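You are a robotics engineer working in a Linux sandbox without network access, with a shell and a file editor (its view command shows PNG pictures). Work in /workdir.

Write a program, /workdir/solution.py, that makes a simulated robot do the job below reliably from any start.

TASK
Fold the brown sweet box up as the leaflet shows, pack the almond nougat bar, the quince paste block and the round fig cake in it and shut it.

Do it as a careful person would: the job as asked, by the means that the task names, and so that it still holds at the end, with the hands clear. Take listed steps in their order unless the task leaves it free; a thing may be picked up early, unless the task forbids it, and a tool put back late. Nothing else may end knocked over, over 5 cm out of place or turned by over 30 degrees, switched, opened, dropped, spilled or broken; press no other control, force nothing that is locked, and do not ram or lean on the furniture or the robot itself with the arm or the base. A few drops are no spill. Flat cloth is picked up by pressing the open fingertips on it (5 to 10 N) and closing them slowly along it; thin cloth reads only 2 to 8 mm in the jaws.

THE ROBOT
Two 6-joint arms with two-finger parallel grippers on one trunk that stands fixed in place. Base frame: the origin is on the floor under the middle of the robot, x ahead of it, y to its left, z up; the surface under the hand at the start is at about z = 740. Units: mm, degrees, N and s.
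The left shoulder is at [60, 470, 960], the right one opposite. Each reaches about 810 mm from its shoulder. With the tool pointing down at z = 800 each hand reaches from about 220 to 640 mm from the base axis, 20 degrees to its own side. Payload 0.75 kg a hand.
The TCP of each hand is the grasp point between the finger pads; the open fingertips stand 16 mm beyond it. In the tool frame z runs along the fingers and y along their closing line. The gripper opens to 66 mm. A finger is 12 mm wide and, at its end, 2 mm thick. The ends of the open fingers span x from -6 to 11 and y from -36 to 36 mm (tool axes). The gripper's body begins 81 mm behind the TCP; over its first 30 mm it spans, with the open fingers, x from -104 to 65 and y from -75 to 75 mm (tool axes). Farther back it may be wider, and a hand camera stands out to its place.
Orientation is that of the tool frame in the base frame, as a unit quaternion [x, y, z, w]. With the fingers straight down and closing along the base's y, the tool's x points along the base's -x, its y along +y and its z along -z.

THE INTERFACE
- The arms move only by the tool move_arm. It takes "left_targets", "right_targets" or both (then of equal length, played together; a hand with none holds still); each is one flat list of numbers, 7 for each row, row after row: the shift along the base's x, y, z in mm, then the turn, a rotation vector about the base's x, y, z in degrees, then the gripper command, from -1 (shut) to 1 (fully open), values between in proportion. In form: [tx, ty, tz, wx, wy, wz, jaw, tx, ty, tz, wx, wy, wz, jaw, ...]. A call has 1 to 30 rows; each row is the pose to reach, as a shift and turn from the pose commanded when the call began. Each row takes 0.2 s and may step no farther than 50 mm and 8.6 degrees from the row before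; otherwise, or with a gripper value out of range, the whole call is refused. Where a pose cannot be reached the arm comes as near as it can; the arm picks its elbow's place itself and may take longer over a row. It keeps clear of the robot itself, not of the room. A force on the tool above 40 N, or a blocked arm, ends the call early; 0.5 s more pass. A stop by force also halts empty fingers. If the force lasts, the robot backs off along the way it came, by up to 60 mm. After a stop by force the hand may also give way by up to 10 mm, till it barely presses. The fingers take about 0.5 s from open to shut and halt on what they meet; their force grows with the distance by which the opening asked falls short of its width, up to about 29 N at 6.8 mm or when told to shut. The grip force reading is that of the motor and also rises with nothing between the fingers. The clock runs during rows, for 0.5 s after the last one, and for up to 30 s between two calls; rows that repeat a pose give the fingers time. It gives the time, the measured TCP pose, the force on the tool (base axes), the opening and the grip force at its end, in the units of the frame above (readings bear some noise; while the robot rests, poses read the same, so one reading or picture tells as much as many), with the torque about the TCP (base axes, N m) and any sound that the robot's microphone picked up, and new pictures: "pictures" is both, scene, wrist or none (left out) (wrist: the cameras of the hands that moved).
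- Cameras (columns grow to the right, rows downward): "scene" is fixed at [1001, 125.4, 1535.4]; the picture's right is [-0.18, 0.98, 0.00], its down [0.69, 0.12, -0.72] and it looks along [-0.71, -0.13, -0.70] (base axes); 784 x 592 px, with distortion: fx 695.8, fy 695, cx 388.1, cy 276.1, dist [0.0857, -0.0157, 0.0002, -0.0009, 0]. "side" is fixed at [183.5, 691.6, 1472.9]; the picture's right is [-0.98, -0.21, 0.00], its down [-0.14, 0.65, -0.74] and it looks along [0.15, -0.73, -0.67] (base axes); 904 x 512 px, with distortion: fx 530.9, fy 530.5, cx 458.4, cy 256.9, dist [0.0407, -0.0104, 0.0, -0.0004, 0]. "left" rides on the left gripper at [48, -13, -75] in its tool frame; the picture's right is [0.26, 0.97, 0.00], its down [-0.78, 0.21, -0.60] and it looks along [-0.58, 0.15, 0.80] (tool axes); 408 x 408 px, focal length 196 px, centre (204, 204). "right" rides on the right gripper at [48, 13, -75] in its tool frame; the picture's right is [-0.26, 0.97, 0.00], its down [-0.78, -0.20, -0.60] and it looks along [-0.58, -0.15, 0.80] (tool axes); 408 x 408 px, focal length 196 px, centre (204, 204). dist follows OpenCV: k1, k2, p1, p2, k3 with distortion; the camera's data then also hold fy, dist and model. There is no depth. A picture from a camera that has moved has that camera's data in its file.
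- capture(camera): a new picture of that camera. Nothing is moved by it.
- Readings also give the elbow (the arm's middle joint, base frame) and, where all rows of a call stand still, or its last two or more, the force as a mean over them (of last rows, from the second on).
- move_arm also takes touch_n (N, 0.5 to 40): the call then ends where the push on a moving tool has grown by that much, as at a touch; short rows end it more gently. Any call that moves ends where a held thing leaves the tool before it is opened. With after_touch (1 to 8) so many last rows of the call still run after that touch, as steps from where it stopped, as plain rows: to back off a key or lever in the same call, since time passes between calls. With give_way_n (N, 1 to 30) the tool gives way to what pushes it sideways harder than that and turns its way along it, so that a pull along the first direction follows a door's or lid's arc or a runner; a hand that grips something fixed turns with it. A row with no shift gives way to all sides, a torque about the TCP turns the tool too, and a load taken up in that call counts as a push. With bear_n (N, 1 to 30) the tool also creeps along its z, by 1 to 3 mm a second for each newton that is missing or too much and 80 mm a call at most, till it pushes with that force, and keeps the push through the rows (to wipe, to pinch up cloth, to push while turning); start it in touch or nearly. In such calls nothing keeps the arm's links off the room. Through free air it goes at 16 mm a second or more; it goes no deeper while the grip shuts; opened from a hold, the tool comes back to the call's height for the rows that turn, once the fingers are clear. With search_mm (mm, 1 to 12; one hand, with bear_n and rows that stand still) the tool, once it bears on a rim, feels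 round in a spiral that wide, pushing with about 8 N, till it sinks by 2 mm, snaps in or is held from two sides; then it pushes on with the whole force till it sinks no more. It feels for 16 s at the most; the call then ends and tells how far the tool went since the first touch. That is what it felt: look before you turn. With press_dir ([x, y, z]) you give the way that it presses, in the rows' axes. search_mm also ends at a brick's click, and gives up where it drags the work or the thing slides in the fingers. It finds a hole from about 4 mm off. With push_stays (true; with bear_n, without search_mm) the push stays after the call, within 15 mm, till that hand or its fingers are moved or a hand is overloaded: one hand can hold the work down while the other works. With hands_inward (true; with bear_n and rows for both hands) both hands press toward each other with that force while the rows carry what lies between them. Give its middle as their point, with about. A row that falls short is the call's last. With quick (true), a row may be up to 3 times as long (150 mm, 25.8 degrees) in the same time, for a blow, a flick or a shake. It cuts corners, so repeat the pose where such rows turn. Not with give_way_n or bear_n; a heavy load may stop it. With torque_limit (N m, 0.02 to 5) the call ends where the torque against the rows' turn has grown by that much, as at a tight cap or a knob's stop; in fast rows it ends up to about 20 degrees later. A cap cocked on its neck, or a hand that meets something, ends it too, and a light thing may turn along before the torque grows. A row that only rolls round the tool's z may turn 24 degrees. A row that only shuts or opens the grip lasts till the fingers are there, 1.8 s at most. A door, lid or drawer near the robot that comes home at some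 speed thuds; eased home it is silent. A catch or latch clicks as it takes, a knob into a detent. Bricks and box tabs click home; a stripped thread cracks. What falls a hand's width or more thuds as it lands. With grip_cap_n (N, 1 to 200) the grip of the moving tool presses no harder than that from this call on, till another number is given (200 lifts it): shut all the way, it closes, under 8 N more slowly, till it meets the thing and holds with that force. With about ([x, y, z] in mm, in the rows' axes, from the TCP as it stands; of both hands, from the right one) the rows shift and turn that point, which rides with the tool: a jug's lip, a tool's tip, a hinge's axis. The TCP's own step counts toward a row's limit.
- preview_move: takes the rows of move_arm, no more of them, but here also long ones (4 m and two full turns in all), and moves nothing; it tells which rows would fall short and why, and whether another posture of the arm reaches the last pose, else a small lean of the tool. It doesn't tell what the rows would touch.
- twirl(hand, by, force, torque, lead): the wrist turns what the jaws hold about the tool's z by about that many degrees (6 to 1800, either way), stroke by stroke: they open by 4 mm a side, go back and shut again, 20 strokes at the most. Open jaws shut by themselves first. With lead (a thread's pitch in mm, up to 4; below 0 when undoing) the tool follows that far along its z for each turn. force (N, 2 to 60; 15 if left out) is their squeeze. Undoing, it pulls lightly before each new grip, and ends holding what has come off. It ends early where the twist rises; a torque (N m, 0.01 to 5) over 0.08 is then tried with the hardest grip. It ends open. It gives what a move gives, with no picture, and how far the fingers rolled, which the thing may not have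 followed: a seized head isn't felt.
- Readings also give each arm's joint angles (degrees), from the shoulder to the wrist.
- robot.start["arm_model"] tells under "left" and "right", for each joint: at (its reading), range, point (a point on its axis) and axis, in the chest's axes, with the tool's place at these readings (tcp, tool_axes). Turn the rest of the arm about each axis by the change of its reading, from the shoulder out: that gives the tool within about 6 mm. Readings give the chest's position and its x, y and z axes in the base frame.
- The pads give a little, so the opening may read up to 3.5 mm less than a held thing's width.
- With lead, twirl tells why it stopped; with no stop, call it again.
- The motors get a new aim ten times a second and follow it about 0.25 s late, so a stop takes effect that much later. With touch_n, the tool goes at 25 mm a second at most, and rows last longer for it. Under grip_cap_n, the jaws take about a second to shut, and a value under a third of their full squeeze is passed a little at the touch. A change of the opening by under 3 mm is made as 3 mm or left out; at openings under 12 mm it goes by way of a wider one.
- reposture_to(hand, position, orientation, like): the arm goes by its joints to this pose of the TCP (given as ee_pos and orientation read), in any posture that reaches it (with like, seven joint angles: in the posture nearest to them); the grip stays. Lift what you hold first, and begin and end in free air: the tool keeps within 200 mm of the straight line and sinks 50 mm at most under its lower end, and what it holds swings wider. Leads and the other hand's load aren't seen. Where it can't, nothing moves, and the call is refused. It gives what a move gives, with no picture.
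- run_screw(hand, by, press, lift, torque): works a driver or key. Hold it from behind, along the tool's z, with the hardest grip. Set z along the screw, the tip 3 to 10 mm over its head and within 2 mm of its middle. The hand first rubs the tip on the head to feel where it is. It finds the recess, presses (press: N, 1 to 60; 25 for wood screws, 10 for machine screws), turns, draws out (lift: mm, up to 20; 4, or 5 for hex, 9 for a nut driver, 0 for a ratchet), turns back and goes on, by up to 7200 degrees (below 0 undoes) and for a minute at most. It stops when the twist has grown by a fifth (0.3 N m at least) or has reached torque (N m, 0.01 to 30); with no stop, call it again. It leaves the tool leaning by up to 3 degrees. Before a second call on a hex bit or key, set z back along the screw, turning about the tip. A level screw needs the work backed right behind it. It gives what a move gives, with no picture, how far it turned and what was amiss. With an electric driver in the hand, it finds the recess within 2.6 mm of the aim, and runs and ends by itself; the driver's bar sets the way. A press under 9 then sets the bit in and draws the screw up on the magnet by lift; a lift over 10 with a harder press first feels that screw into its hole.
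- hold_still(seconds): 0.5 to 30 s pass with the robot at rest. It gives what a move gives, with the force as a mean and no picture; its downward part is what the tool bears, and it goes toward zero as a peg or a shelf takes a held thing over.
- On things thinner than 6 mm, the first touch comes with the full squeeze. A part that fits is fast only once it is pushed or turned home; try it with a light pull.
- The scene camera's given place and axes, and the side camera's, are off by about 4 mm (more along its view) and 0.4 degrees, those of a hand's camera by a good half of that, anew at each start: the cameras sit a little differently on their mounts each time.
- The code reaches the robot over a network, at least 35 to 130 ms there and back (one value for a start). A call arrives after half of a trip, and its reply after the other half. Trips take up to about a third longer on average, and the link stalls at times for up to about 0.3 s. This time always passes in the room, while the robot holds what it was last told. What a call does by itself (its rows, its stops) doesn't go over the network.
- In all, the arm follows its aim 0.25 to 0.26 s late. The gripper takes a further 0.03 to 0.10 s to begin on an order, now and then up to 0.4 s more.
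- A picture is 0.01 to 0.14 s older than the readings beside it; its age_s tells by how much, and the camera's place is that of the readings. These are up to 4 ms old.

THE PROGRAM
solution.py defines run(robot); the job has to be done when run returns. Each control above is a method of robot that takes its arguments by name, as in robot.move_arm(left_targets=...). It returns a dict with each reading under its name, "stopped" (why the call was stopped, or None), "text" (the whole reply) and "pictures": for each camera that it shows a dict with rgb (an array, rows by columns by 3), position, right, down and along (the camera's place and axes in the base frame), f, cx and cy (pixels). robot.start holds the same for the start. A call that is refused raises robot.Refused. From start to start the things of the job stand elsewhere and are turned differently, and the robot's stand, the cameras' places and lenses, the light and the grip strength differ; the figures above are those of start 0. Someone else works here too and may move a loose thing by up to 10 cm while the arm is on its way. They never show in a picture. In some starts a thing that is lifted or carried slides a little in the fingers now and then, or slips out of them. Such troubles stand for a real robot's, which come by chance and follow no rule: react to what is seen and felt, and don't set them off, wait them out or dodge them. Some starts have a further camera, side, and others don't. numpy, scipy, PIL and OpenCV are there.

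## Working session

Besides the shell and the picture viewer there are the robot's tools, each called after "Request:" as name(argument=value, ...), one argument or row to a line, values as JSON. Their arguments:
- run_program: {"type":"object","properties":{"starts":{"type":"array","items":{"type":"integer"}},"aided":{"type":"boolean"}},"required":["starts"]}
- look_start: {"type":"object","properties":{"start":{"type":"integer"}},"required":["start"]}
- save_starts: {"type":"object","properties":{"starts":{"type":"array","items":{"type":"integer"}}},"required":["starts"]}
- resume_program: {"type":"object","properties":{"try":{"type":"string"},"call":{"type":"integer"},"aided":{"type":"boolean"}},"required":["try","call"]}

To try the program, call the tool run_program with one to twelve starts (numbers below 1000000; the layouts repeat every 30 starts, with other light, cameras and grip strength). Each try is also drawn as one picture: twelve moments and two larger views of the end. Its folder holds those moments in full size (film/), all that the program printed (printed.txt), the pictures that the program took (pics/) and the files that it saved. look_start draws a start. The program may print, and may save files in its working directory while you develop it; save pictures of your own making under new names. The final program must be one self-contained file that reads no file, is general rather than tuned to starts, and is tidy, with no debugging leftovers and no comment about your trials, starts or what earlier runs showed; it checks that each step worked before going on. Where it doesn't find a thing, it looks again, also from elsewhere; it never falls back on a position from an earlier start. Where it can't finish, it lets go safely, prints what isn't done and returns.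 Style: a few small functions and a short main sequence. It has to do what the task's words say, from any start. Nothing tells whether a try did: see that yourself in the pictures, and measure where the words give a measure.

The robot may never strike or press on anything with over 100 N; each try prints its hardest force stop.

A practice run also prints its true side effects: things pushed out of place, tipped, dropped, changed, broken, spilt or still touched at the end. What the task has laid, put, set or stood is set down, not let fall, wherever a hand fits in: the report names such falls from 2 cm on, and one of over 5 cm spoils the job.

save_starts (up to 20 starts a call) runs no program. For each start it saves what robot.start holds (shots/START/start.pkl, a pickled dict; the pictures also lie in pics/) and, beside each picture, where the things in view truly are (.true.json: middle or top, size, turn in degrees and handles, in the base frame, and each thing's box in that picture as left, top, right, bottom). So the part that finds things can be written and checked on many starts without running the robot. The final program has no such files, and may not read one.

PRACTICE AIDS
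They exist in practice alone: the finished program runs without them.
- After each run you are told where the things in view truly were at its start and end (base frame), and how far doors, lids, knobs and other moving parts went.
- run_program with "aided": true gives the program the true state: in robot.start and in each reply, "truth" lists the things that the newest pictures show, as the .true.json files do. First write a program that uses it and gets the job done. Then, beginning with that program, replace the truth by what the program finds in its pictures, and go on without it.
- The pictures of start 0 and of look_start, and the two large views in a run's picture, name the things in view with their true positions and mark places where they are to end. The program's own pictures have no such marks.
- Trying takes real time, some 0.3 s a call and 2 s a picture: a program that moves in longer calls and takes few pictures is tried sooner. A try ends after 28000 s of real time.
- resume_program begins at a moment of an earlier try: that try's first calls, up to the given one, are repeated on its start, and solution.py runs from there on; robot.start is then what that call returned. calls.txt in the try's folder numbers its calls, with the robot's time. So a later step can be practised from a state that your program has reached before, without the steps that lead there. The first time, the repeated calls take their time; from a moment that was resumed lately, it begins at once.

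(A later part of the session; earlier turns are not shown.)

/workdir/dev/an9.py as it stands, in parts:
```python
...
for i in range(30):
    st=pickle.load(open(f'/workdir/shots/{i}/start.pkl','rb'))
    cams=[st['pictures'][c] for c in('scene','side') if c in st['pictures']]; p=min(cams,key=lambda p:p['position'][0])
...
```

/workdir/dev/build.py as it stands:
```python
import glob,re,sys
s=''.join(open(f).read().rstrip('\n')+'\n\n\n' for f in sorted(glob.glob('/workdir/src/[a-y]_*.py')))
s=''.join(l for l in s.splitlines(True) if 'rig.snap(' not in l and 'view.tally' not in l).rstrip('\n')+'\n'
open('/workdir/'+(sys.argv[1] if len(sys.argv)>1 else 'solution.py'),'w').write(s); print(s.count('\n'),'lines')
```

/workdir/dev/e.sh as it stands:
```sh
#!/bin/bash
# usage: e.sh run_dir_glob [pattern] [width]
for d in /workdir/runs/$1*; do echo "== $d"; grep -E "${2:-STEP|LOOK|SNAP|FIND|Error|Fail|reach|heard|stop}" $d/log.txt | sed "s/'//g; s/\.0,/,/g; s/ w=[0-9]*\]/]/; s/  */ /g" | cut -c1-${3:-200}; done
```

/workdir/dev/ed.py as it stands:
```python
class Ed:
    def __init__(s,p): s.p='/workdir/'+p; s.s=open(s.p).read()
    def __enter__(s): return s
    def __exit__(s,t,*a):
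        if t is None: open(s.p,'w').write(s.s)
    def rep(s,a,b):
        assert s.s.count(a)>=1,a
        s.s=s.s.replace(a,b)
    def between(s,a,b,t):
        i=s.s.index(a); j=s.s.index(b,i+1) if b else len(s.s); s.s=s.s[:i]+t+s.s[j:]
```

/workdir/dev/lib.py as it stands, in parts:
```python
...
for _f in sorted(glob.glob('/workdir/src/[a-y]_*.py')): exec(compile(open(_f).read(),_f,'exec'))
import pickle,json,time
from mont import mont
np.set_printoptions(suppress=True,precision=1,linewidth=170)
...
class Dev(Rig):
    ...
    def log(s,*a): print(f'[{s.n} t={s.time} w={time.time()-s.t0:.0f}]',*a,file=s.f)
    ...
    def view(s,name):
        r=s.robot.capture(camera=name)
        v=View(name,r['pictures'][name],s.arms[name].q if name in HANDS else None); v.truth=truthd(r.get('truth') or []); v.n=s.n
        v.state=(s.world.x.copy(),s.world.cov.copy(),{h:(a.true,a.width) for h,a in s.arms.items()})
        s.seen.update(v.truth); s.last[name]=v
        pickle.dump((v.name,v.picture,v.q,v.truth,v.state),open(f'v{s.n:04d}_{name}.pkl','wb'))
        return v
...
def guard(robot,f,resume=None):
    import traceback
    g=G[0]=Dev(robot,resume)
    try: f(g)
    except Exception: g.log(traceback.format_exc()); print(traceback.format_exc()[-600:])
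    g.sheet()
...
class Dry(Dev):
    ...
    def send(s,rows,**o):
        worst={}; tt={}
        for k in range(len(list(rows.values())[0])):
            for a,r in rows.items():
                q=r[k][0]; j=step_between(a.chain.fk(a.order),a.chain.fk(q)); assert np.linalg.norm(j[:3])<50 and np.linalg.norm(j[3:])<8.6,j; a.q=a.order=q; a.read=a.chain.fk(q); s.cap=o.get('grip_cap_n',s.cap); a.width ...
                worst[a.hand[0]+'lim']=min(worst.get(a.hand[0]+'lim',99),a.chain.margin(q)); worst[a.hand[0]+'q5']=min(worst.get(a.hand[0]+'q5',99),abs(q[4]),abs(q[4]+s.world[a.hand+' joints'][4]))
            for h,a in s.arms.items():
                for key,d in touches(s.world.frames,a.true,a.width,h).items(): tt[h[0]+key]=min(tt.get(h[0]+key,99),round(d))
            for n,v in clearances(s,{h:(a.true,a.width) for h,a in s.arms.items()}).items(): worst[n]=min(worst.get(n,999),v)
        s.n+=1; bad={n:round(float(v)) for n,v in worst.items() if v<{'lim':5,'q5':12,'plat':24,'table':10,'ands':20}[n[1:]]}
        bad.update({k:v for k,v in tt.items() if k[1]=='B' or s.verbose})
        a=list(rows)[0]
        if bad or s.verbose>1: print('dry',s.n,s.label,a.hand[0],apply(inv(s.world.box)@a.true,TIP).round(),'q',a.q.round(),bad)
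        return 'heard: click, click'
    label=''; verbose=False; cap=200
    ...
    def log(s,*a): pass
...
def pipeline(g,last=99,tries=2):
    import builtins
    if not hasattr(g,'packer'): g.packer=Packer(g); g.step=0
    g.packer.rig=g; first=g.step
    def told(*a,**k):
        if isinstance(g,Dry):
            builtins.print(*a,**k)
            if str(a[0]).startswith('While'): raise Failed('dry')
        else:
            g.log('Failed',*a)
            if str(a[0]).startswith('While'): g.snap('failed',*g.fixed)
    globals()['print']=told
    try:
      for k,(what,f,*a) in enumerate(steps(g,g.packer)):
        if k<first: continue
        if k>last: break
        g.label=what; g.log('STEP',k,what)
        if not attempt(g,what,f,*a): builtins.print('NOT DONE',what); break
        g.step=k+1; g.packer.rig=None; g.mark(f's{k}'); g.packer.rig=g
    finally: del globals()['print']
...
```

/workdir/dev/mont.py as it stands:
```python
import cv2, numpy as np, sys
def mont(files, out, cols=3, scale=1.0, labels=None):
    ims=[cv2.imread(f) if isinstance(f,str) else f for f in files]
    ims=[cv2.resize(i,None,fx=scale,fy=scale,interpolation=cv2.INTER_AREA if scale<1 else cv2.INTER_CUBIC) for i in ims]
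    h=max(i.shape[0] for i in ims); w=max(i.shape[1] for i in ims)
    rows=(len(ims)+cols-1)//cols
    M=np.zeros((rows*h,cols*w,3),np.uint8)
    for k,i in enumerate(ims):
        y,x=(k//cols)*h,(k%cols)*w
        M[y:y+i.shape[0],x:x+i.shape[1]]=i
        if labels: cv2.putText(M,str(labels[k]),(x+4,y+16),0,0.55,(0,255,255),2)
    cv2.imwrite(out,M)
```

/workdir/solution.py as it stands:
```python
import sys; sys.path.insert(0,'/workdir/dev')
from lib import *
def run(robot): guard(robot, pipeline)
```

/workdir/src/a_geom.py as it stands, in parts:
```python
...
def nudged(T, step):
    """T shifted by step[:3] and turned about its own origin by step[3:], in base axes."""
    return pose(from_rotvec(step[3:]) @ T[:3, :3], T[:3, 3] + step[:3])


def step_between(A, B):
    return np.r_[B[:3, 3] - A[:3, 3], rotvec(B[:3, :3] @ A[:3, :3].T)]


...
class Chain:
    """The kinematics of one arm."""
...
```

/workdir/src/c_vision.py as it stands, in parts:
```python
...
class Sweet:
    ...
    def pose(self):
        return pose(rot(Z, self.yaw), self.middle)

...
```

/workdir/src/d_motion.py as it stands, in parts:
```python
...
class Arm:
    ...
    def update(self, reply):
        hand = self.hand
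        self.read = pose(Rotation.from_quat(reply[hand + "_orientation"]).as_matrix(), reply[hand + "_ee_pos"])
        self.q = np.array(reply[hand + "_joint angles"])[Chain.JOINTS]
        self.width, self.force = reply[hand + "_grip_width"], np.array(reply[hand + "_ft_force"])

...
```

Request:
run_program(
  starts=[0,9,3,4,8,19,25,29],
  aided=true,
)

```text
start 0: the program ran to its end; ended at 0 s after 0 calls; force stops 0; side effects: none; picture: runs/045_start0/film.png
truly, at the start (base frame, mm): brown sweet box middle [370.0, -94.0, 741.0], turned 21.0 degrees; almond nougat bar middle [261.0, -377.0, 750.0], turned -141.0 degrees; brown sweet box inside top [369.0, -93.0, 743.0], turned 21.0 degrees; quince paste block middle [409.0, -382.0, 751.0], turned -111.0 degrees; round fig cake middle [471.0, 348.0, 751.0], turned 112.0 degrees; brown sweet box back wall middle [325.0, 21.0, 741.0], turned to -0.0 degrees (shut 90.0, open 0.0); brown sweet box right back ear middle [435.0, 63.0, 741.0], turned to 0.0 degrees (shut 90.0, open 0.0); brown sweet box lid middle [282.0, 131.0, 741.0], turned to 0.0 degrees (shut 90.0, open 0.0); brown sweet box right lid wing middle [381.0, 173.0, 741.0], turned to 0.0 degrees (shut 90.0, open 0.0); brown sweet box left back ear middle [215.0, -23.0, 741.0], turned to 0.0 degrees (shut 90.0, open 0.0); brown sweet box left lid wing middle [180.0, 95.0, 741.0], turned to 0.0 degrees (shut 90.0, open 0.0); brown sweet box right side middle [480.0, -51.0, 741.0], turned to 0.0 degrees (shut 90.0, open 0.0); brown sweet box lid flap middle [241.0, 236.0, 741.0], turned to 0.0 degrees (shut 90.0, open 0.0); brown sweet box left front ear middle [304.0, -251.0, 741.0], turned to -0.0 degrees (shut 90.0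, open 0.0); brown sweet box inner wall middle [436.0, -264.0, 741.0], turned to -0.0 degrees (shut 90.0, open 0.0); brown sweet box left side middle [260.0, -137.0, 741.0], turned to 0.0 degrees (shut 90.0, open 0.0)
truly, at the end (base frame, mm): brown sweet box middle [370.0, -94.0, 741.0], turned 21.0 degrees; almond nougat bar middle [261.0, -377.0, 750.0], turned -141.0 degrees; brown sweet box inside top [369.0, -93.0, 743.0], turned 21.0 degrees; quince paste block middle [409.0, -382.0, 751.0], turned -111.0 degrees; round fig cake middle [471.0, 348.0, 751.0], turned 112.0 degrees; brown sweet box back wall middle [325.0, 21.0, 741.0], turned to -0.0 degrees (shut 90.0, open 0.0); brown sweet box right back ear middle [435.0, 63.0, 741.0], turned to 0.0 degrees (shut 90.0, open 0.0); brown sweet box lid middle [282.0, 131.0, 741.0], turned to 0.0 degrees (shut 90.0, open 0.0); brown sweet box right lid wing middle [381.0, 173.0, 741.0], turned to 0.0 degrees (shut 90.0, open 0.0); brown sweet box left back ear middle [215.0, -23.0, 741.0], turned to 0.0 degrees (shut 90.0, open 0.0); brown sweet box left lid wing middle [180.0, 95.0, 741.0], turned to 0.0 degrees (shut 90.0, open 0.0); brown sweet box right side middle [480.0, -51.0, 741.0], turned to 0.0 degrees (shut 90.0, open 0.0); brown sweet box lid flap middle [241.0, 236.0, 741.0], turned to 0.0 degrees (shut 90.0, open 0.0); brown sweet box left front ear middle [304.0, -251.0, 741.0], turned to -0.0 degrees (shut 90.0, open 0.0); brown sweet box inner wall middle [436.0, -264.0, 741.0], turned to -0.0 degrees (shut 90.0, open 0.0); brown sweet box left side middle [260.0, -137.0, 741.0], turned to 0.0 degrees (shut 90.0, open 0.0)
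truly, parts that move: brown sweet box back wall turns from 90 (shut) to 0 (open) degrees: -0 at the start, -0 to -0 on the way, -0 at the end; brown sweet box right back ear turns from 90 (shut) to 0 (open) degrees: 0 at the start, 0 to 0 on the way, 0 at the end; brown sweet box lid turns from 90 (shut) to 0 (open) degrees: 0 at the start, 0 to 0 on the way, 0 at the end; brown sweet box right lid wing turns from 90 (shut) to 0 (open) degrees: 0 at the start, 0 to 0 on the way, 0 at the end; brown sweet box left back ear turns from 90 (shut) to 0 (open) degrees: 0 at the start, 0 to 0 on the way, 0 at the end; brown sweet box left lid wing turns from 90 (shut) to 0 (open) degrees: 0 at the start, 0 to 0 on the way, 0 at the end; brown sweet box right side turns from 90 (shut) to 0 (open) degrees: 0 at the start, 0 to 0 on the way, 0 at the end; brown sweet box lid flap turns from 90 (shut) to 0 (open) degrees: 0 at the start, 0 to 0 on the way, 0 at the end
t(f'[{s.n} t={s.time} w={time.time()-s.t0:.0f}]',*a,file=s.f)
                   ~~~~~^^^^^^^^^^^^^^^^^^^^^^^^^^^^^^^^^^^^^^^^^^^^^^^^^^^^^^^^^^^^
  File "/workdir/dev/lib.py", line 206, in told
    g.log('Failed',*a)
    ~~~~~^^^^^^^^^^^^^
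  File "/workdir/dev/lib.py", line 51, in log
    def log(s,*a): print(f'[{s.n} t={s.time} w={time.time()-s.t0:.0f}]',*a,file=s.f)
                   ~~~~~^^^^^^^^^^^^^^^^^^^^^^^^^^^^^^^^^^^^^^^^^^^^^^^^^^^^^^^^^^^^
  File "/workdir/dev/lib.py", line 206, in told
    g.log('Failed',*a)
    ~~~~~^^^^^^^^^^^^^
RecursionError: maximum recursion depth exceeded

start 9: the program ran to its end; ended at 0 s after 0 calls; force stops 0; side effects: none; picture: runs/045_start9/film.png
truly, at the start (base frame, mm): brown sweet box middle [445.0, 35.0, 741.0], turned 155.0 degrees; almond nougat bar middle [319.0, -450.0, 750.0], turned 106.0 degrees; brown sweet box inside top [444.0, 33.0, 743.0], turned 155.0 degrees; quince paste block middle [468.0, -480.0, 751.0], turned -117.0 degrees; round fig cake middle [516.0, 361.0, 751.0], turned -169.0 degrees; brown sweet box lid middle [343.0, -184.0, 741.0], turned to 0.0 degrees (shut 90.0, open 0.0); brown sweet box right side middle [337.0, 84.0, 741.0], turned to 0.0 degrees (shut 90.0, open 0.0); brown sweet box left lid wing middle [440.0, -233.0, 741.0], turned to 0.0 degrees (shut 90.0, open 0.0); brown sweet box lid flap middle [296.0, -287.0, 741.0], turned to 0.0 degrees (shut 90.0, open 0.0); brown sweet box right back ear middle [286.0, -27.0, 741.0], turned to 0.0 degrees (shut 90.0, open 0.0); brown sweet box right lid wing middle [244.0, -142.0, 741.0], turned to 0.0 degrees (shut 90.0, open 0.0); brown sweet box back wall middle [393.0, -77.0, 741.0], turned to -0.0 degrees (shut 90.0, open 0.0); brown sweet box right front ear middle [389.0, 195.0, 741.0], turned to -0.0 degrees (shut 90.0, open 0.0); brown sweet box left back ear middle [500.0, -126.0, 741.0], turned to 0.0 degrees (shut 90.0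, open 0.0); brown sweet box front wall middle [496.0, 146.0, 741.0], turned to -0.0 degrees (shut 90.0, open 0.0); brown sweet box wall top middle [509.0, 174.0, 741.0], turned to -0.0 degrees (shut 90.0, open 0.0)
truly, at the end (base frame, mm): brown sweet box middle [445.0, 35.0, 741.0], turned 155.0 degrees; almond nougat bar middle [319.0, -450.0, 750.0], turned 106.0 degrees; brown sweet box inside top [444.0, 33.0, 743.0], turned 155.0 degrees; quince paste block middle [468.0, -480.0, 751.0], turned -117.0 degrees; round fig cake middle [516.0, 361.0, 751.0], turned -169.0 degrees; brown sweet box lid middle [343.0, -184.0, 741.0], turned to 0.0 degrees (shut 90.0, open 0.0); brown sweet box right side middle [337.0, 84.0, 741.0], turned to 0.0 degrees (shut 90.0, open 0.0); brown sweet box left lid wing middle [440.0, -233.0, 741.0], turned to 0.0 degrees (shut 90.0, open 0.0); brown sweet box lid flap middle [296.0, -287.0, 741.0], turned to 0.0 degrees (shut 90.0, open 0.0); brown sweet box right back ear middle [286.0, -27.0, 741.0], turned to 0.0 degrees (shut 90.0, open 0.0); brown sweet box right lid wing middle [244.0, -142.0, 741.0], turned to 0.0 degrees (shut 90.0, open 0.0); brown sweet box back wall middle [393.0, -77.0, 741.0], turned to -0.0 degrees (shut 90.0, open 0.0); brown sweet box right front ear middle [389.0, 195.0, 741.0], turned to -0.0 degrees (shut 90.0, open 0.0); brown sweet box left back ear middle [500.0, -126.0, 741.0], turned to 0.0 degrees (shut 90.0, open 0.0); brown sweet box front wall middle [496.0, 146.0, 741.0], turned to -0.0 degrees (shut 90.0, open 0.0); brown sweet box wall top middle [509.0, 174.0, 741.0], turned to -0.0 degrees (shut 90.0, open 0.0)
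truly, parts that move: brown sweet box lid turns from 90 (shut) to 0 (open) degrees: 0 at the start, 0 to 0 on the way, 0 at the end; brown sweet box right side turns from 90 (shut) to 0 (open) degrees: 0 at the start, 0 to 0 on the way, 0 at the end; brown sweet box left lid wing turns from 90 (shut) to 0 (open) degrees: 0 at the start, 0 to 0 on the way, 0 at the end; brown sweet box lid flap turns from 90 (shut) to 0 (open) degrees: 0 at the start, 0 to 0 on the way, 0 at the end; brown sweet box right back ear turns from 90 (shut) to 0 (open) degrees: 0 at the start, 0 to 0 on the way, 0 at the end; brown sweet box right lid wing turns from 90 (shut) to 0 (open) degrees: 0 at the start, 0 to 0 on the way, 0 at the end; brown sweet box back wall turns from 90 (shut) to 0 (open) degrees: -0 at the start, -0 to -0 on the way, -0 at the end; brown sweet box right front ear turns from 90 (shut) to 0 (open) degrees: -0 at the start, -0 to -0 on the way, -0 at the end
t(f'[{s.n} t={s.time} w={time.time()-s.t0:.0f}]',*a,file=s.f)
                   ~~~~~^^^^^^^^^^^^^^^^^^^^^^^^^^^^^^^^^^^^^^^^^^^^^^^^^^^^^^^^^^^^
  File "/workdir/dev/lib.py", line 206, in told
    g.log('Failed',*a)
    ~~~~~^^^^^^^^^^^^^
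  File "/workdir/dev/lib.py", line 51, in log
    def log(s,*a): print(f'[{s.n} t={s.time} w={time.time()-s.t0:.0f}]',*a,file=s.f)
                   ~~~~~^^^^^^^^^^^^^^^^^^^^^^^^^^^^^^^^^^^^^^^^^^^^^^^^^^^^^^^^^^^^
  File "/workdir/dev/lib.py", line 206, in told
    g.log('Failed',*a)
    ~~~~~^^^^^^^^^^^^^
RecursionError: maximum recursion depth exceeded

start 3: the program ran to its end; ended at 0 s after 0 calls; force stops 0; side effects: none; picture: runs/045_start3/film.png
truly, at the start (base frame, mm): brown sweet box middle [395.0, -99.0, 741.0], turned 28.0 degrees; almond nougat bar middle [228.0, -322.0, 750.0], turned 173.0 degrees; brown sweet box inside top [394.0, -97.0, 743.0], turned 28.0 degrees; quince paste block middle [313.0, -458.0, 751.0], turned 77.0 degrees; round fig cake middle [386.0, 429.0, 751.0], turned -74.0 degrees; brown sweet box back wall middle [336.0, 10.0, 741.0], turned to -0.0 degrees (shut 90.0, open 0.0); brown sweet box right back ear middle [441.0, 65.0, 741.0], turned to 0.0 degrees (shut 90.0, open 0.0); brown sweet box lid middle [281.0, 114.0, 741.0], turned to -0.0 degrees (shut 90.0, open 0.0); brown sweet box left front ear middle [349.0, -263.0, 741.0], turned to -0.0 degrees (shut 90.0, open 0.0); brown sweet box left back ear middle [233.0, -47.0, 741.0], turned to 0.0 degrees (shut 90.0, open 0.0); brown sweet box right lid wing middle [374.0, 168.0, 741.0], turned to 0.0 degrees (shut 90.0, open 0.0); brown sweet box right side middle [499.0, -43.0, 741.0], turned to -0.0 degrees (shut 90.0, open 0.0); brown sweet box left lid wing middle [184.0, 66.0, 741.0], turned to 0.0 degrees (shut 90.0, open 0.0); brown sweet box left side middle [291.0, -155.0, 741.0], turned to 0.0 degrees (shut 90.0, open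 0.0); brown sweet box wall top middle [467.0, -234.0, 741.0], turned to -0.0 degrees (shut 90.0, open 0.0); brown sweet box inner wall middle [481.0, -260.0, 741.0], turned to -0.0 degrees (shut 90.0, open 0.0)
truly, at the end (base frame, mm): brown sweet box middle [395.0, -99.0, 741.0], turned 28.0 degrees; almond nougat bar middle [228.0, -322.0, 750.0], turned 173.0 degrees; brown sweet box inside top [394.0, -97.0, 743.0], turned 28.0 degrees; quince paste block middle [313.0, -458.0, 751.0], turned 77.0 degrees; round fig cake middle [386.0, 429.0, 751.0], turned -74.0 degrees; brown sweet box back wall middle [336.0, 10.0, 741.0], turned to -0.0 degrees (shut 90.0, open 0.0); brown sweet box right back ear middle [441.0, 65.0, 741.0], turned to 0.0 degrees (shut 90.0, open 0.0); brown sweet box lid middle [281.0, 114.0, 741.0], turned to -0.0 degrees (shut 90.0, open 0.0); brown sweet box left front ear middle [349.0, -263.0, 741.0], turned to -0.0 degrees (shut 90.0, open 0.0); brown sweet box left back ear middle [233.0, -47.0, 741.0], turned to 0.0 degrees (shut 90.0, open 0.0); brown sweet box right lid wing middle [374.0, 168.0, 741.0], turned to 0.0 degrees (shut 90.0, open 0.0); brown sweet box right side middle [499.0, -43.0, 741.0], turned to -0.0 degrees (shut 90.0, open 0.0); brown sweet box left lid wing middle [184.0, 66.0, 741.0], turned to 0.0 degrees (shut 90.0, open 0.0); brown sweet box left side middle [291.0, -155.0, 741.0], turned to 0.0 degrees (shut 90.0, open 0.0); brown sweet box wall top middle [467.0, -234.0, 741.0], turned to -0.0 degrees (shut 90.0, open 0.0); brown sweet box inner wall middle [481.0, -260.0, 741.0], turned to -0.0 degrees (shut 90.0, open 0.0)
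truly, parts that move: brown sweet box back wall turns from 90 (shut) to 0 (open) degrees: -0 at the start, -0 to -0 on the way, -0 at the end; brown sweet box right back ear turns from 90 (shut) to 0 (open) degrees: 0 at the start, 0 to 0 on the way, 0 at the end; brown sweet box lid turns from 90 (shut) to 0 (open) degrees: -0 at the start, -0 to -0 on the way, -0 at the end; brown sweet box left front ear turns from 90 (shut) to 0 (open) degrees: -0 at the start, -0 to -0 on the way, -0 at the end; brown sweet box left back ear turns from 90 (shut) to 0 (open) degrees: 0 at the start, 0 to 0 on the way, 0 at the end; brown sweet box right lid wing turns from 90 (shut) to 0 (open) degrees: 0 at the start, 0 to 0 on the way, 0 at the end; brown sweet box right side turns from 90 (shut) to 0 (open) degrees: -0 at the start, -0 to -0 on the way, -0 at the end; brown sweet box left lid wing turns from 90 (shut) to 0 (open) degrees: 0 at the start, 0 to 0 on the way, 0 at the end
t(f'[{s.n} t={s.time} w={time.time()-s.t0:.0f}]',*a,file=s.f)
                   ~~~~~^^^^^^^^^^^^^^^^^^^^^^^^^^^^^^^^^^^^^^^^^^^^^^^^^^^^^^^^^^^^
  File "/workdir/dev/lib.py", line 206, in told
    g.log('Failed',*a)
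    ~~~~~^^^^^^^^^^^^^
  File "/workdir/dev/lib.py", line 51, in log
    def log(s,*a): print(f'[{s.n} t={s.time} w={time.time()-s.t0:.0f}]',*a,file=s.f)
                   ~~~~~^^^^^^^^^^^^^^^^^^^^^^^^^^^^^^^^^^^^^^^^^^^^^^^^^^^^^^^^^^^^
  File "/workdir/dev/lib.py", line 206, in told
    g.log('Failed',*a)
    ~~~~~^^^^^^^^^^^^^
RecursionError: maximum recursion depth exceeded

start 4: the program ran to its end; ended at 0 s after 0 calls; force stops 0; side effects: none; picture: runs/045_start4/film.png
truly, at the start (base frame, mm): brown sweet box middle [376.0, -193.0, 741.0], turned -6.0 degrees; almond nougat bar middle [474.0, -477.0, 750.0], turned 130.0 degrees; brown sweet box inside top [376.0, -191.0, 743.0], turned -6.0 degrees; quince paste block middle [321.0, -458.0, 751.0], turned 140.0 degrees; round fig cake middle [378.0, 326.0, 751.0], turned 179.0 degrees; brown sweet box left lid wing middle [294.0, 61.0, 741.0], turned to 0.0 degrees (shut 90.0, open 0.0); brown sweet box left back ear middle [271.0, -59.0, 741.0], turned to 0.0 degrees (shut 90.0, open 0.0); brown sweet box lid middle [401.0, 47.0, 741.0], turned to 0.0 degrees (shut 90.0, open 0.0); brown sweet box back wall middle [389.0, -71.0, 741.0], turned to -0.0 degrees (shut 90.0, open 0.0); brown sweet box inner wall middle [357.0, -375.0, 741.0], turned to -0.0 degrees (shut 90.0, open 0.0); brown sweet box left front ear middle [246.0, -303.0, 741.0], turned to -0.0 degrees (shut 90.0, open 0.0); brown sweet box wall top middle [360.0, -346.0, 741.0], turned to -0.0 degrees (shut 90.0, open 0.0); brown sweet box front wall middle [363.0, -316.0, 741.0], turned to -0.0 degrees (shut 90.0, open 0.0); brown sweet box left side middle [258.0, -181.0, 741.0], turned to 0.0 degrees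 (shut 90.0, open 0.0); brown sweet box lid flap middle [412.0, 160.0, 741.0], turned to 0.0 degrees (shut 90.0, open 0.0); brown sweet box right lid wing middle [509.0, 39.0, 741.0], turned to 0.0 degrees (shut 90.0, open 0.0)
truly, at the end (base frame, mm): brown sweet box middle [376.0, -193.0, 741.0], turned -6.0 degrees; almond nougat bar middle [474.0, -477.0, 750.0], turned 130.0 degrees; brown sweet box inside top [376.0, -191.0, 743.0], turned -6.0 degrees; quince paste block middle [321.0, -458.0, 751.0], turned 140.0 degrees; round fig cake middle [378.0, 326.0, 751.0], turned 179.0 degrees; brown sweet box left lid wing middle [294.0, 61.0, 741.0], turned to 0.0 degrees (shut 90.0, open 0.0); brown sweet box left back ear middle [271.0, -59.0, 741.0], turned to 0.0 degrees (shut 90.0, open 0.0); brown sweet box lid middle [401.0, 47.0, 741.0], turned to 0.0 degrees (shut 90.0, open 0.0); brown sweet box back wall middle [389.0, -71.0, 741.0], turned to -0.0 degrees (shut 90.0, open 0.0); brown sweet box inner wall middle [357.0, -375.0, 741.0], turned to -0.0 degrees (shut 90.0, open 0.0); brown sweet box left front ear middle [246.0, -303.0, 741.0], turned to -0.0 degrees (shut 90.0, open 0.0); brown sweet box wall top middle [360.0, -346.0, 741.0], turned to -0.0 degrees (shut 90.0, open 0.0); brown sweet box front wall middle [363.0, -316.0, 741.0], turned to -0.0 degrees (shut 90.0, open 0.0); brown sweet box left side middle [258.0, -181.0, 741.0], turned to 0.0 degrees (shut 90.0, open 0.0); brown sweet box lid flap middle [412.0, 160.0, 741.0], turned to 0.0 degrees (shut 90.0, open 0.0); brown sweet box right lid wing middle [509.0, 39.0, 741.0], turned to 0.0 degrees (shut 90.0, open 0.0)
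truly, parts that move: brown sweet box left lid wing turns from 90 (shut) to 0 (open) degrees: 0 at the start, 0 to 0 on the way, 0 at the end; brown sweet box left back ear turns from 90 (shut) to 0 (open) degrees: 0 at the start, 0 to 0 on the way, 0 at the end; brown sweet box lid turns from 90 (shut) to 0 (open) degrees: 0 at the start, 0 to 0 on the way, 0 at the end; brown sweet box back wall turns from 90 (shut) to 0 (open) degrees: -0 at the start, -0 to -0 on the way, -0 at the end; brown sweet box inner wall turns from 90 (shut) to 0 (open) degrees: -0 at the start, -0 to -0 on the way, -0 at the end; brown sweet box left front ear turns from 90 (shut) to 0 (open) degrees: -0 at the start, -0 to -0 on the way, -0 at the end; brown sweet box wall top turns from 90 (shut) to 0 (open) degrees: -0 at the start, -0 to -0 on the way, -0 at the end; brown sweet box front wall turns from 90 (shut) to 0 (open) degrees: -0 at the start, -0 to -0 on the way, -0 at the end
t(f'[{s.n} t={s.time} w={time.time()-s.t0:.0f}]',*a,file=s.f)
                   ~~~~~^^^^^^^^^^^^^^^^^^^^^^^^^^^^^^^^^^^^^^^^^^^^^^^^^^^^^^^^^^^^
  File "/workdir/dev/lib.py", line 206, in told
    g.log('Failed',*a)
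    ~~~~~^^^^^^^^^^^^^
  File "/workdir/dev/lib.py", line 51, in log
    def log(s,*a): print(f'[{s.n} t={s.time} w={time.time()-s.t0:.0f}]',*a,file=s.f)
                   ~~~~~^^^^^^^^^^^^^^^^^^^^^^^^^^^^^^^^^^^^^^^^^^^^^^^^^^^^^^^^^^^^
  File "/workdir/dev/lib.py", line 206, in told
    g.log('Failed',*a)
    ~~~~~^^^^^^^^^^^^^
RecursionError: maximum recursion depth exceeded

start 8: the program ran to its end; ended at 0 s after 0 calls; force stops 0; side effects: none; picture: runs/045_start8/film.png
truly, at the start (base frame, mm): brown sweet box middle [446.0, -137.0, 741.0], turned 31.0 degrees; almond nougat bar middle [509.0, -474.0, 750.0], turned -123.0 degrees; brown sweet box inside top [445.0, -136.0, 743.0], turned 31.0 degrees; quince paste block middle [764.0, -363.0, 751.0], turned -128.0 degrees; round fig cake middle [430.0, 379.0, 751.0], turned -171.0 degrees; brown sweet box lid middle [321.0, 69.0, 741.0], turned to 0.0 degrees (shut 90.0, open 0.0); brown sweet box right lid wing middle [412.0, 128.0, 741.0], turned to 0.0 degrees (shut 90.0, open 0.0); brown sweet box back wall middle [382.0, -32.0, 741.0], turned to -0.0 degrees (shut 90.0, open 0.0); brown sweet box lid flap middle [262.0, 166.0, 741.0], turned to 0.0 degrees (shut 90.0, open 0.0); brown sweet box left lid wing middle [227.0, 17.0, 741.0], turned to 0.0 degrees (shut 90.0, open 0.0); brown sweet box right back ear middle [484.0, 29.0, 741.0], turned to 0.0 degrees (shut 90.0, open 0.0); brown sweet box left front ear middle [409.0, -303.0, 741.0], turned to -0.0 degrees (shut 90.0, open 0.0); brown sweet box left back ear middle [282.0, -93.0, 741.0], turned to 0.0 degrees (shut 90.0, open 0.0); brown sweet box inner wall middle [541.0, -293.0, 741.0], turned to -0.0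 degrees (shut 90.0, open 0.0); brown sweet box wall top middle [526.0, -268.0, 741.0], turned to -0.0 degrees (shut 90.0, open 0.0); brown sweet box front wall middle [510.0, -242.0, 741.0], turned to -0.0 degrees (shut 90.0, open 0.0)
truly, at the end (base frame, mm): brown sweet box middle [446.0, -137.0, 741.0], turned 31.0 degrees; almond nougat bar middle [509.0, -474.0, 750.0], turned -123.0 degrees; brown sweet box inside top [445.0, -136.0, 743.0], turned 31.0 degrees; quince paste block middle [764.0, -363.0, 751.0], turned -128.0 degrees; round fig cake middle [430.0, 379.0, 751.0], turned -171.0 degrees; brown sweet box lid middle [321.0, 69.0, 741.0], turned to 0.0 degrees (shut 90.0, open 0.0); brown sweet box right lid wing middle [412.0, 128.0, 741.0], turned to 0.0 degrees (shut 90.0, open 0.0); brown sweet box back wall middle [382.0, -32.0, 741.0], turned to -0.0 degrees (shut 90.0, open 0.0); brown sweet box lid flap middle [262.0, 166.0, 741.0], turned to 0.0 degrees (shut 90.0, open 0.0); brown sweet box left lid wing middle [227.0, 17.0, 741.0], turned to 0.0 degrees (shut 90.0, open 0.0); brown sweet box right back ear middle [484.0, 29.0, 741.0], turned to 0.0 degrees (shut 90.0, open 0.0); brown sweet box left front ear middle [409.0, -303.0, 741.0], turned to -0.0 degrees (shut 90.0, open 0.0); brown sweet box left back ear middle [282.0, -93.0, 741.0], turned to 0.0 degrees (shut 90.0, open 0.0); brown sweet box inner wall middle [541.0, -293.0, 741.0], turned to -0.0 degrees (shut 90.0, open 0.0); brown sweet box wall top middle [526.0, -268.0, 741.0], turned to -0.0 degrees (shut 90.0, open 0.0); brown sweet box front wall middle [510.0, -242.0, 741.0], turned to -0.0 degrees (shut 90.0, open 0.0)
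truly, parts that move: brown sweet box lid turns from 90 (shut) to 0 (open) degrees: 0 at the start, 0 to 0 on the way, 0 at the end; brown sweet box right lid wing turns from 90 (shut) to 0 (open) degrees: 0 at the start, 0 to 0 on the way, 0 at the end; brown sweet box back wall turns from 90 (shut) to 0 (open) degrees: -0 at the start, -0 to -0 on the way, -0 at the end; brown sweet box lid flap turns from 90 (shut) to 0 (open) degrees: 0 at the start, 0 to 0 on the way, 0 at the end; brown sweet box left lid wing turns from 90 (shut) to 0 (open) degrees: 0 at the start, 0 to 0 on the way, 0 at the end; brown sweet box right back ear turns from 90 (shut) to 0 (open) degrees: 0 at the start, 0 to 0 on the way, 0 at the end; brown sweet box left front ear turns from 90 (shut) to 0 (open) degrees: -0 at the start, -0 to -0 on the way, -0 at the end; brown sweet box left back ear turns from 90 (shut) to 0 (open) degrees: 0 at the start, 0 to 0 on the way, 0 at the end
t(f'[{s.n} t={s.time} w={time.time()-s.t0:.0f}]',*a,file=s.f)
                   ~~~~~^^^^^^^^^^^^^^^^^^^^^^^^^^^^^^^^^^^^^^^^^^^^^^^^^^^^^^^^^^^^
  File "/workdir/dev/lib.py", line 206, in told
    g.log('Failed',*a)
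    ~~~~~^^^^^^^^^^^^^
  File "/workdir/dev/lib.py", line 51, in log
    def log(s,*a): print(f'[{s.n} t={s.time} w={time.time()-s.t0:.0f}]',*a,file=s.f)
                   ~~~~~^^^^^^^^^^^^^^^^^^^^^^^^^^^^^^^^^^^^^^^^^^^^^^^^^^^^^^^^^^^^
  File "/workdir/dev/lib.py", line 206, in told
    g.log('Failed',*a)
    ~~~~~^^^^^^^^^^^^^
RecursionError: maximum recursion depth exceeded

start 19: the program ran to its end; ended at 0 s after 0 calls; force stops 0; side effects: none; picture: runs/045_start19/film.png
truly, at the start (base frame, mm): brown sweet box middle [404.0, -196.0, 741.0], turned -3.0 degrees; almond nougat bar middle [308.0, -535.0, 750.0], turned -124.0 degrees; brown sweet box inside top [404.0, -194.0, 743.0], turned -3.0 degrees; quince paste block middle [447.0, -585.0, 751.0], turned -19.0 degrees; round fig cake middle [399.0, 275.0, 751.0], turned 48.0 degrees; brown sweet box left lid wing middle [307.0, 54.0, 741.0], turned to 0.0 degrees (shut 90.0, open 0.0); brown sweet box left back ear middle [292.0, -68.0, 741.0], turned to 0.0 degrees (shut 90.0, open 0.0); brown sweet box lid middle [415.0, 45.0, 741.0], turned to 0.0 degrees (shut 90.0, open 0.0); brown sweet box back wall middle [409.0, -72.0, 741.0], turned to -0.0 degrees (shut 90.0, open 0.0); brown sweet box left side middle [286.0, -190.0, 741.0], turned to 0.0 degrees (shut 90.0, open 0.0); brown sweet box lid flap middle [420.0, 159.0, 741.0], turned to 0.0 degrees (shut 90.0, open 0.0); brown sweet box right lid wing middle [523.0, 44.0, 741.0], turned to 0.0 degrees (shut 90.0, open 0.0); brown sweet box right back ear middle [527.0, -79.0, 741.0], turned to 0.0 degrees (shut 90.0, open 0.0); brown sweet box inner wall middle [395.0, -378.0, 741.0], turned to -0.0 degrees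 (shut 90.0, open 0.0); brown sweet box wall top middle [396.0, -349.0, 741.0], turned to -0.0 degrees (shut 90.0, open 0.0); brown sweet box front wall middle [398.0, -319.0, 741.0], turned to -0.0 degrees (shut 90.0, open 0.0)
truly, at the end (base frame, mm): brown sweet box middle [404.0, -196.0, 741.0], turned -3.0 degrees; almond nougat bar middle [308.0, -535.0, 750.0], turned -124.0 degrees; brown sweet box inside top [404.0, -194.0, 743.0], turned -3.0 degrees; quince paste block middle [447.0, -585.0, 751.0], turned -19.0 degrees; round fig cake middle [399.0, 275.0, 751.0], turned 48.0 degrees; brown sweet box left lid wing middle [307.0, 54.0, 741.0], turned to 0.0 degrees (shut 90.0, open 0.0); brown sweet box left back ear middle [292.0, -68.0, 741.0], turned to 0.0 degrees (shut 90.0, open 0.0); brown sweet box lid middle [415.0, 45.0, 741.0], turned to 0.0 degrees (shut 90.0, open 0.0); brown sweet box back wall middle [409.0, -72.0, 741.0], turned to -0.0 degrees (shut 90.0, open 0.0); brown sweet box left side middle [286.0, -190.0, 741.0], turned to 0.0 degrees (shut 90.0, open 0.0); brown sweet box lid flap middle [420.0, 159.0, 741.0], turned to 0.0 degrees (shut 90.0, open 0.0); brown sweet box right lid wing middle [523.0, 44.0, 741.0], turned to 0.0 degrees (shut 90.0, open 0.0); brown sweet box right back ear middle [527.0, -79.0, 741.0], turned to 0.0 degrees (shut 90.0, open 0.0); brown sweet box inner wall middle [395.0, -378.0, 741.0], turned to -0.0 degrees (shut 90.0, open 0.0); brown sweet box wall top middle [396.0, -349.0, 741.0], turned to -0.0 degrees (shut 90.0, open 0.0); brown sweet box front wall middle [398.0, -319.0, 741.0], turned to -0.0 degrees (shut 90.0, open 0.0)
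truly, parts that move: brown sweet box left lid wing turns from 90 (shut) to 0 (open) degrees: 0 at the start, 0 to 0 on the way, 0 at the end; brown sweet box left back ear turns from 90 (shut) to 0 (open) degrees: 0 at the start, 0 to 0 on the way, 0 at the end; brown sweet box lid turns from 90 (shut) to 0 (open) degrees: 0 at the start, 0 to 0 on the way, 0 at the end; brown sweet box back wall turns from 90 (shut) to 0 (open) degrees: -0 at the start, -0 to -0 on the way, -0 at the end; brown sweet box left side turns from 90 (shut) to 0 (open) degrees: 0 at the start, 0 to 0 on the way, 0 at the end; brown sweet box lid flap turns from 90 (shut) to 0 (open) degrees: 0 at the start, 0 to 0 on the way, 0 at the end; brown sweet box right lid wing turns from 90 (shut) to 0 (open) degrees: 0 at the start, 0 to 0 on the way, 0 at the end; brown sweet box right back ear turns from 90 (shut) to 0 (open) degrees: 0 at the start, 0 to 0 on the way, 0 at the end
t(f'[{s.n} t={s.time} w={time.time()-s.t0:.0f}]',*a,file=s.f)
                   ~~~~~^^^^^^^^^^^^^^^^^^^^^^^^^^^^^^^^^^^^^^^^^^^^^^^^^^^^^^^^^^^^
  File "/workdir/dev/lib.py", line 206, in told
    g.log('Failed',*a)
    ~~~~~^^^^^^^^^^^^^
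  File "/workdir/dev/lib.py", line 51, in log
    def log(s,*a): print(f'[{s.n} t={s.time} w={time.time()-s.t0:.0f}]',*a,file=s.f)
                   ~~~~~^^^^^^^^^^^^^^^^^^^^^^^^^^^^^^^^^^^^^^^^^^^^^^^^^^^^^^^^^^^^
  File "/workdir/dev/lib.py", line 206, in told
    g.log('Failed',*a)
    ~~~~~^^^^^^^^^^^^^
RecursionError: maximum recursion depth exceeded

start 25: the program ran to its end; ended at 0 s after 0 calls; force stops 0; side effects: none; picture: runs/045_start25/film.png
truly, at the start (base frame, mm): brown sweet box middle [428.0, -77.0, 741.0], turned 43.0 degrees; almond nougat bar middle [350.0, -329.0, 750.0], turned -170.0 degrees; brown sweet box inside top [427.0, -76.0, 743.0], turned 43.0 degrees; quince paste block middle [608.0, -306.0, 751.0], turned 27.0 degrees; round fig cake middle [484.0, 477.0, 751.0], turned 124.0 degrees; brown sweet box lid middle [263.0, 99.0, 741.0], turned to 0.0 degrees (shut 90.0, open 0.0); brown sweet box right lid wing middle [340.0, 176.0, 741.0], turned to 0.0 degrees (shut 90.0, open 0.0); brown sweet box back wall middle [344.0, 13.0, 741.0], turned to -0.0 degrees (shut 90.0, open 0.0); brown sweet box right back ear middle [431.0, 93.0, 741.0], turned to 0.0 degrees (shut 90.0, open 0.0); brown sweet box left side middle [342.0, -158.0, 741.0], turned to 0.0 degrees (shut 90.0, open 0.0); brown sweet box left front ear middle [426.0, -247.0, 741.0], turned to -0.0 degrees (shut 90.0, open 0.0); brown sweet box lid flap middle [186.0, 182.0, 741.0], turned to 0.0 degrees (shut 90.0, open 0.0); brown sweet box left lid wing middle [182.0, 28.0, 741.0], turned to 0.0 degrees (shut 90.0, open 0.0); brown sweet box left back ear middle [258.0, -68.0, 741.0], turned to 0.0 degrees (shut 90.0, open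 0.0); brown sweet box front wall middle [513.0, -167.0, 741.0], turned to -0.0 degrees (shut 90.0, open 0.0); brown sweet box right side middle [514.0, 4.0, 741.0], turned to 0.0 degrees (shut 90.0, open 0.0)
truly, at the end (base frame, mm): brown sweet box middle [428.0, -77.0, 741.0], turned 43.0 degrees; almond nougat bar middle [350.0, -329.0, 750.0], turned -170.0 degrees; brown sweet box inside top [427.0, -76.0, 743.0], turned 43.0 degrees; quince paste block middle [608.0, -306.0, 751.0], turned 27.0 degrees; round fig cake middle [484.0, 477.0, 751.0], turned 124.0 degrees; brown sweet box lid middle [263.0, 99.0, 741.0], turned to 0.0 degrees (shut 90.0, open 0.0); brown sweet box right lid wing middle [340.0, 176.0, 741.0], turned to 0.0 degrees (shut 90.0, open 0.0); brown sweet box back wall middle [344.0, 13.0, 741.0], turned to -0.0 degrees (shut 90.0, open 0.0); brown sweet box right back ear middle [431.0, 93.0, 741.0], turned to 0.0 degrees (shut 90.0, open 0.0); brown sweet box left side middle [342.0, -158.0, 741.0], turned to 0.0 degrees (shut 90.0, open 0.0); brown sweet box left front ear middle [426.0, -247.0, 741.0], turned to -0.0 degrees (shut 90.0, open 0.0); brown sweet box lid flap middle [186.0, 182.0, 741.0], turned to 0.0 degrees (shut 90.0, open 0.0); brown sweet box left lid wing middle [182.0, 28.0, 741.0], turned to 0.0 degrees (shut 90.0, open 0.0); brown sweet box left back ear middle [258.0, -68.0, 741.0], turned to 0.0 degrees (shut 90.0, open 0.0); brown sweet box front wall middle [513.0, -167.0, 741.0], turned to -0.0 degrees (shut 90.0, open 0.0); brown sweet box right side middle [514.0, 4.0, 741.0], turned to 0.0 degrees (shut 90.0, open 0.0)
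truly, parts that move: brown sweet box lid turns from 90 (shut) to 0 (open) degrees: 0 at the start, 0 to 0 on the way, 0 at the end; brown sweet box right lid wing turns from 90 (shut) to 0 (open) degrees: 0 at the start, 0 to 0 on the way, 0 at the end; brown sweet box back wall turns from 90 (shut) to 0 (open) degrees: -0 at the start, -0 to -0 on the way, -0 at the end; brown sweet box right back ear turns from 90 (shut) to 0 (open) degrees: 0 at the start, 0 to 0 on the way, 0 at the end; brown sweet box left side turns from 90 (shut) to 0 (open) degrees: 0 at the start, 0 to 0 on the way, 0 at the end; brown sweet box left front ear turns from 90 (shut) to 0 (open) degrees: -0 at the start, -0 to -0 on the way, -0 at the end; brown sweet box lid flap turns from 90 (shut) to 0 (open) degrees: 0 at the start, 0 to 0 on the way, 0 at the end; brown sweet box left lid wing turns from 90 (shut) to 0 (open) degrees: 0 at the start, 0 to 0 on the way, 0 at the end
t(f'[{s.n} t={s.time} w={time.time()-s.t0:.0f}]',*a,file=s.f)
                   ~~~~~^^^^^^^^^^^^^^^^^^^^^^^^^^^^^^^^^^^^^^^^^^^^^^^^^^^^^^^^^^^^
  File "/workdir/dev/lib.py", line 206, in told
    g.log('Failed',*a)
    ~~~~~^^^^^^^^^^^^^
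  File "/workdir/dev/lib.py", line 51, in log
    def log(s,*a): print(f'[{s.n} t={s.time} w={time.time()-s.t0:.0f}]',*a,file=s.f)
                   ~~~~~^^^^^^^^^^^^^^^^^^^^^^^^^^^^^^^^^^^^^^^^^^^^^^^^^^^^^^^^^^^^
  File "/workdir/dev/lib.py", line 206, in told
    g.log('Failed',*a)
    ~~~~~^^^^^^^^^^^^^
RecursionError: maximum recursion depth exceeded

start 29: the program ran to its end; ended at 0 s after 0 calls; force stops 0; side effects: none; picture: runs/045_start29/film.png
truly, at the start (base frame, mm): brown sweet box middle [391.0, -95.0, 741.0], turned 30.0 degrees; almond nougat bar middle [660.0, -283.0, 750.0], turned 93.0 degrees; brown sweet box inside top [390.0, -93.0, 743.0], turned 30.0 degrees; quince paste block middle [381.0, -340.0, 751.0], turned 142.0 degrees; round fig cake middle [481.0, 398.0, 751.0], turned -17.0 degrees; brown sweet box left front ear middle [351.0, -260.0, 741.0], turned to -0.0 degrees (shut 90.0, open 0.0); brown sweet box left side middle [289.0, -155.0, 741.0], turned to 0.0 degrees (shut 90.0, open 0.0); brown sweet box front wall middle [454.0, -201.0, 741.0], turned to -0.0 degrees (shut 90.0, open 0.0); brown sweet box wall top middle [469.0, -227.0, 741.0], turned to -0.0 degrees (shut 90.0, open 0.0); brown sweet box inner wall middle [484.0, -253.0, 741.0], turned to -0.0 degrees (shut 90.0, open 0.0); brown sweet box back wall middle [329.0, 11.0, 741.0], turned to -0.0 degrees (shut 90.0, open 0.0); brown sweet box lid middle [270.0, 113.0, 741.0], turned to 0.0 degrees (shut 90.0, open 0.0); brown sweet box left lid wing middle [175.0, 62.0, 741.0], turned to 0.0 degrees (shut 90.0, open 0.0); brown sweet box left back ear middle [228.0, -49.0, 741.0], turned to 0.0 degrees (shut 90.0, open 0.0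); brown sweet box right lid wing middle [361.0, 171.0, 741.0], turned to 0.0 degrees (shut 90.0, open 0.0); brown sweet box right back ear middle [431.0, 70.0, 741.0], turned to 0.0 degrees (shut 90.0, open 0.0)
truly, at the end (base frame, mm): brown sweet box middle [391.0, -95.0, 741.0], turned 30.0 degrees; almond nougat bar middle [660.0, -283.0, 750.0], turned 93.0 degrees; brown sweet box inside top [390.0, -93.0, 743.0], turned 30.0 degrees; quince paste block middle [381.0, -340.0, 751.0], turned 142.0 degrees; round fig cake middle [481.0, 398.0, 751.0], turned -17.0 degrees; brown sweet box left front ear middle [351.0, -260.0, 741.0], turned to -0.0 degrees (shut 90.0, open 0.0); brown sweet box left side middle [289.0, -155.0, 741.0], turned to 0.0 degrees (shut 90.0, open 0.0); brown sweet box front wall middle [454.0, -201.0, 741.0], turned to -0.0 degrees (shut 90.0, open 0.0); brown sweet box wall top middle [469.0, -227.0, 741.0], turned to -0.0 degrees (shut 90.0, open 0.0); brown sweet box inner wall middle [484.0, -253.0, 741.0], turned to -0.0 degrees (shut 90.0, open 0.0); brown sweet box back wall middle [329.0, 11.0, 741.0], turned to -0.0 degrees (shut 90.0, open 0.0); brown sweet box lid middle [270.0, 113.0, 741.0], turned to 0.0 degrees (shut 90.0, open 0.0); brown sweet box left lid wing middle [175.0, 62.0, 741.0], turned to 0.0 degrees (shut 90.0, open 0.0); brown sweet box left back ear middle [228.0, -49.0, 741.0], turned to 0.0 degrees (shut 90.0, open 0.0); brown sweet box right lid wing middle [361.0, 171.0, 741.0], turned to 0.0 degrees (shut 90.0, open 0.0); brown sweet box right back ear middle [431.0, 70.0, 741.0], turned to 0.0 degrees (shut 90.0, open 0.0)
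truly, parts that move: brown sweet box left front ear turns from 90 (shut) to 0 (open) degrees: -0 at the start, -0 to -0 on the way, -0 at the end; brown sweet box left side turns from 90 (shut) to 0 (open) degrees: 0 at the start, 0 to 0 on the way, 0 at the end; brown sweet box front wall turns from 90 (shut) to 0 (open) degrees: -0 at the start, -0 to -0 on the way, -0 at the end; brown sweet box wall top turns from 90 (shut) to 0 (open) degrees: -0 at the start, -0 to -0 on the way, -0 at the end; brown sweet box inner wall turns from 90 (shut) to 0 (open) degrees: -0 at the start, -0 to -0 on the way, -0 at the end; brown sweet box back wall turns from 90 (shut) to 0 (open) degrees: -0 at the start, -0 to -0 on the way, -0 at the end; brown sweet box lid turns from 90 (shut) to 0 (open) degrees: 0 at the start, 0 to 0 on the way, 0 at the end; brown sweet box left lid wing turns from 90 (shut) to 0 (open) degrees: 0 at the start, 0 to 0 on the way, 0 at the end
t(f'[{s.n} t={s.time} w={time.time()-s.t0:.0f}]',*a,file=s.f)
                   ~~~~~^^^^^^^^^^^^^^^^^^^^^^^^^^^^^^^^^^^^^^^^^^^^^^^^^^^^^^^^^^^^
  File "/workdir/dev/lib.py", line 206, in told
    g.log('Failed',*a)
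    ~~~~~^^^^^^^^^^^^^
  File "/workdir/dev/lib.py", line 51, in log
    def log(s,*a): print(f'[{s.n} t={s.time} w={time.time()-s.t0:.0f}]',*a,file=s.f)
                   ~~~~~^^^^^^^^^^^^^^^^^^^^^^^^^^^^^^^^^^^^^^^^^^^^^^^^^^^^^^^^^^^^
  File "/workdir/dev/lib.py", line 206, in told
    g.log('Failed',*a)
    ~~~~~^^^^^^^^^^^^^
RecursionError: maximum recursion depth exceeded
```

```bash
cd /workdir && python - <<'E'
import sys; sys.path.insert(0,'dev')
from ed import Ed
with Ed('dev/lib.py') as e:
    e.rep("import pickle,json,time\n","import pickle,json,time,builtins\n")
    e.rep("def log(s,*a): print(f'[{s.n}","def log(s,*a): builtins.print(f'[{s.n}")
    e.rep("    import builtins\n","")
    e.rep("print(traceback.format_exc()[-600:])","print(traceback.format_exc()[-200:])")
E
cat > dev/smoke.py <<'E'
"""runs /workdir/solution.py on a fake robot (ideal arms, start pictures) for N calls"""
import sys,os,pickle,copy; sys.path.insert(0,'/workdir/dev')
from lib import *
class Done(BaseException): pass
class Fake:
    class Refused(Exception): pass
    def __init__(s,i,N):
        s.start=pickle.load(open(f'/workdir/shots/{i}/start.pkl','rb')); s.ch={h:Chain(s.start,h) for h in HANDS}; s.q={h:np.array(s.start[h+'_joint angles'])[Chain.JOINTS] for h in HANDS}; s.w={h:66 for h in HANDS}; s.n=0; s.N=N; s.cap=200
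    def reply(s):
        s.n+=1
        if s.n>s.N: raise Done
        r={k:v for k,v in s.start.items() if k!='pictures'}; r.update(stopped=None,text='heard: click, click',time_s=s.n)
        for h in HANDS:
            T=s.ch[h].fk(s.q[h]); r[h+'_ee_pos']=T[:3,3]; r[h+'_orientation']=Rotation.from_matrix(T[:3,:3]).as_quat(); r[h+'_joint angles']=np.insert(s.q[h],2,0); r[h+'_grip_width']=s.w[h]
        return r
    def move_arm(s,left_targets=None,right_targets=None,grip_cap_n=None):
        s.cap=grip_cap_n or s.cap
        for h,t in zip(HANDS,(left_targets,right_targets)):
            if t:
                R=np.reshape(t,(-1,7)); T0=s.ch[h].fk(s.q[h]); P=T0; assert 0<len(R)<=30
                for r in R:
                    T=nudged(T0,r[:6]); d=step_between(P,T); assert np.linalg.norm(d[:3])<50 and np.linalg.norm(d[3:])<8.6; P=T
                    q=s.ch[h].ik(T,s.q[h]); s.q[h]=s.q[h] if q is None else q
                s.w[h]=max((r[6]+1)*33,46*(s.cap<6))
        return s.reply()
    def reposture_to(s,hand,position,orientation,like=None):
        json.dumps([position,orientation,like]); s.q[hand]=s.ch[hand].ik(pose(Rotation.from_quat(orientation).as_matrix(),position),np.array(like)[Chain.JOINTS]); return s.reply()
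    def hold_still(s,seconds): return s.reply()
    def capture(s,camera): return dict(s.reply(),pictures={camera:s.start['pictures'][camera]})
os.makedirs('/tmp/smoke',exist_ok=True); os.chdir('/tmp/smoke'); ns={}; exec(compile(open('/workdir/solution.py').read(),'solution.py','exec'),ns)
f=Fake(int(sys.argv[2]) if len(sys.argv)>2 else 2,int(sys.argv[1]) if len(sys.argv)>1 else 70)
try: ns['run'](f); print('returned after',f.n)
except Done: print('smoke ok',f.n)
E
time python dev/smoke.py 100; grep -v "\]   [lr]" /tmp/smoke/log.txt | cut -c1-120 | tail -5
```

```text
smoke ok 101
[82 t=82 w=13] LOOK box [344.4 -83.2  18.1] err None 
[88 t=88 w=13] LOOK box [344.4 -83.1  18.1] err None 
[88 t=88 w=13] Failed While raising the far side wall: the blank does not slide.
[90 t=90 w=14] SNAP failed None None None {}
[98 t=98 w=15] LOOK box [344.4 -83.1  18.1] err None sideR=2/? wingR=2/? wingL=2/?
real	0m15.683s
user	0m23.783s
sys	0m0.163s
```

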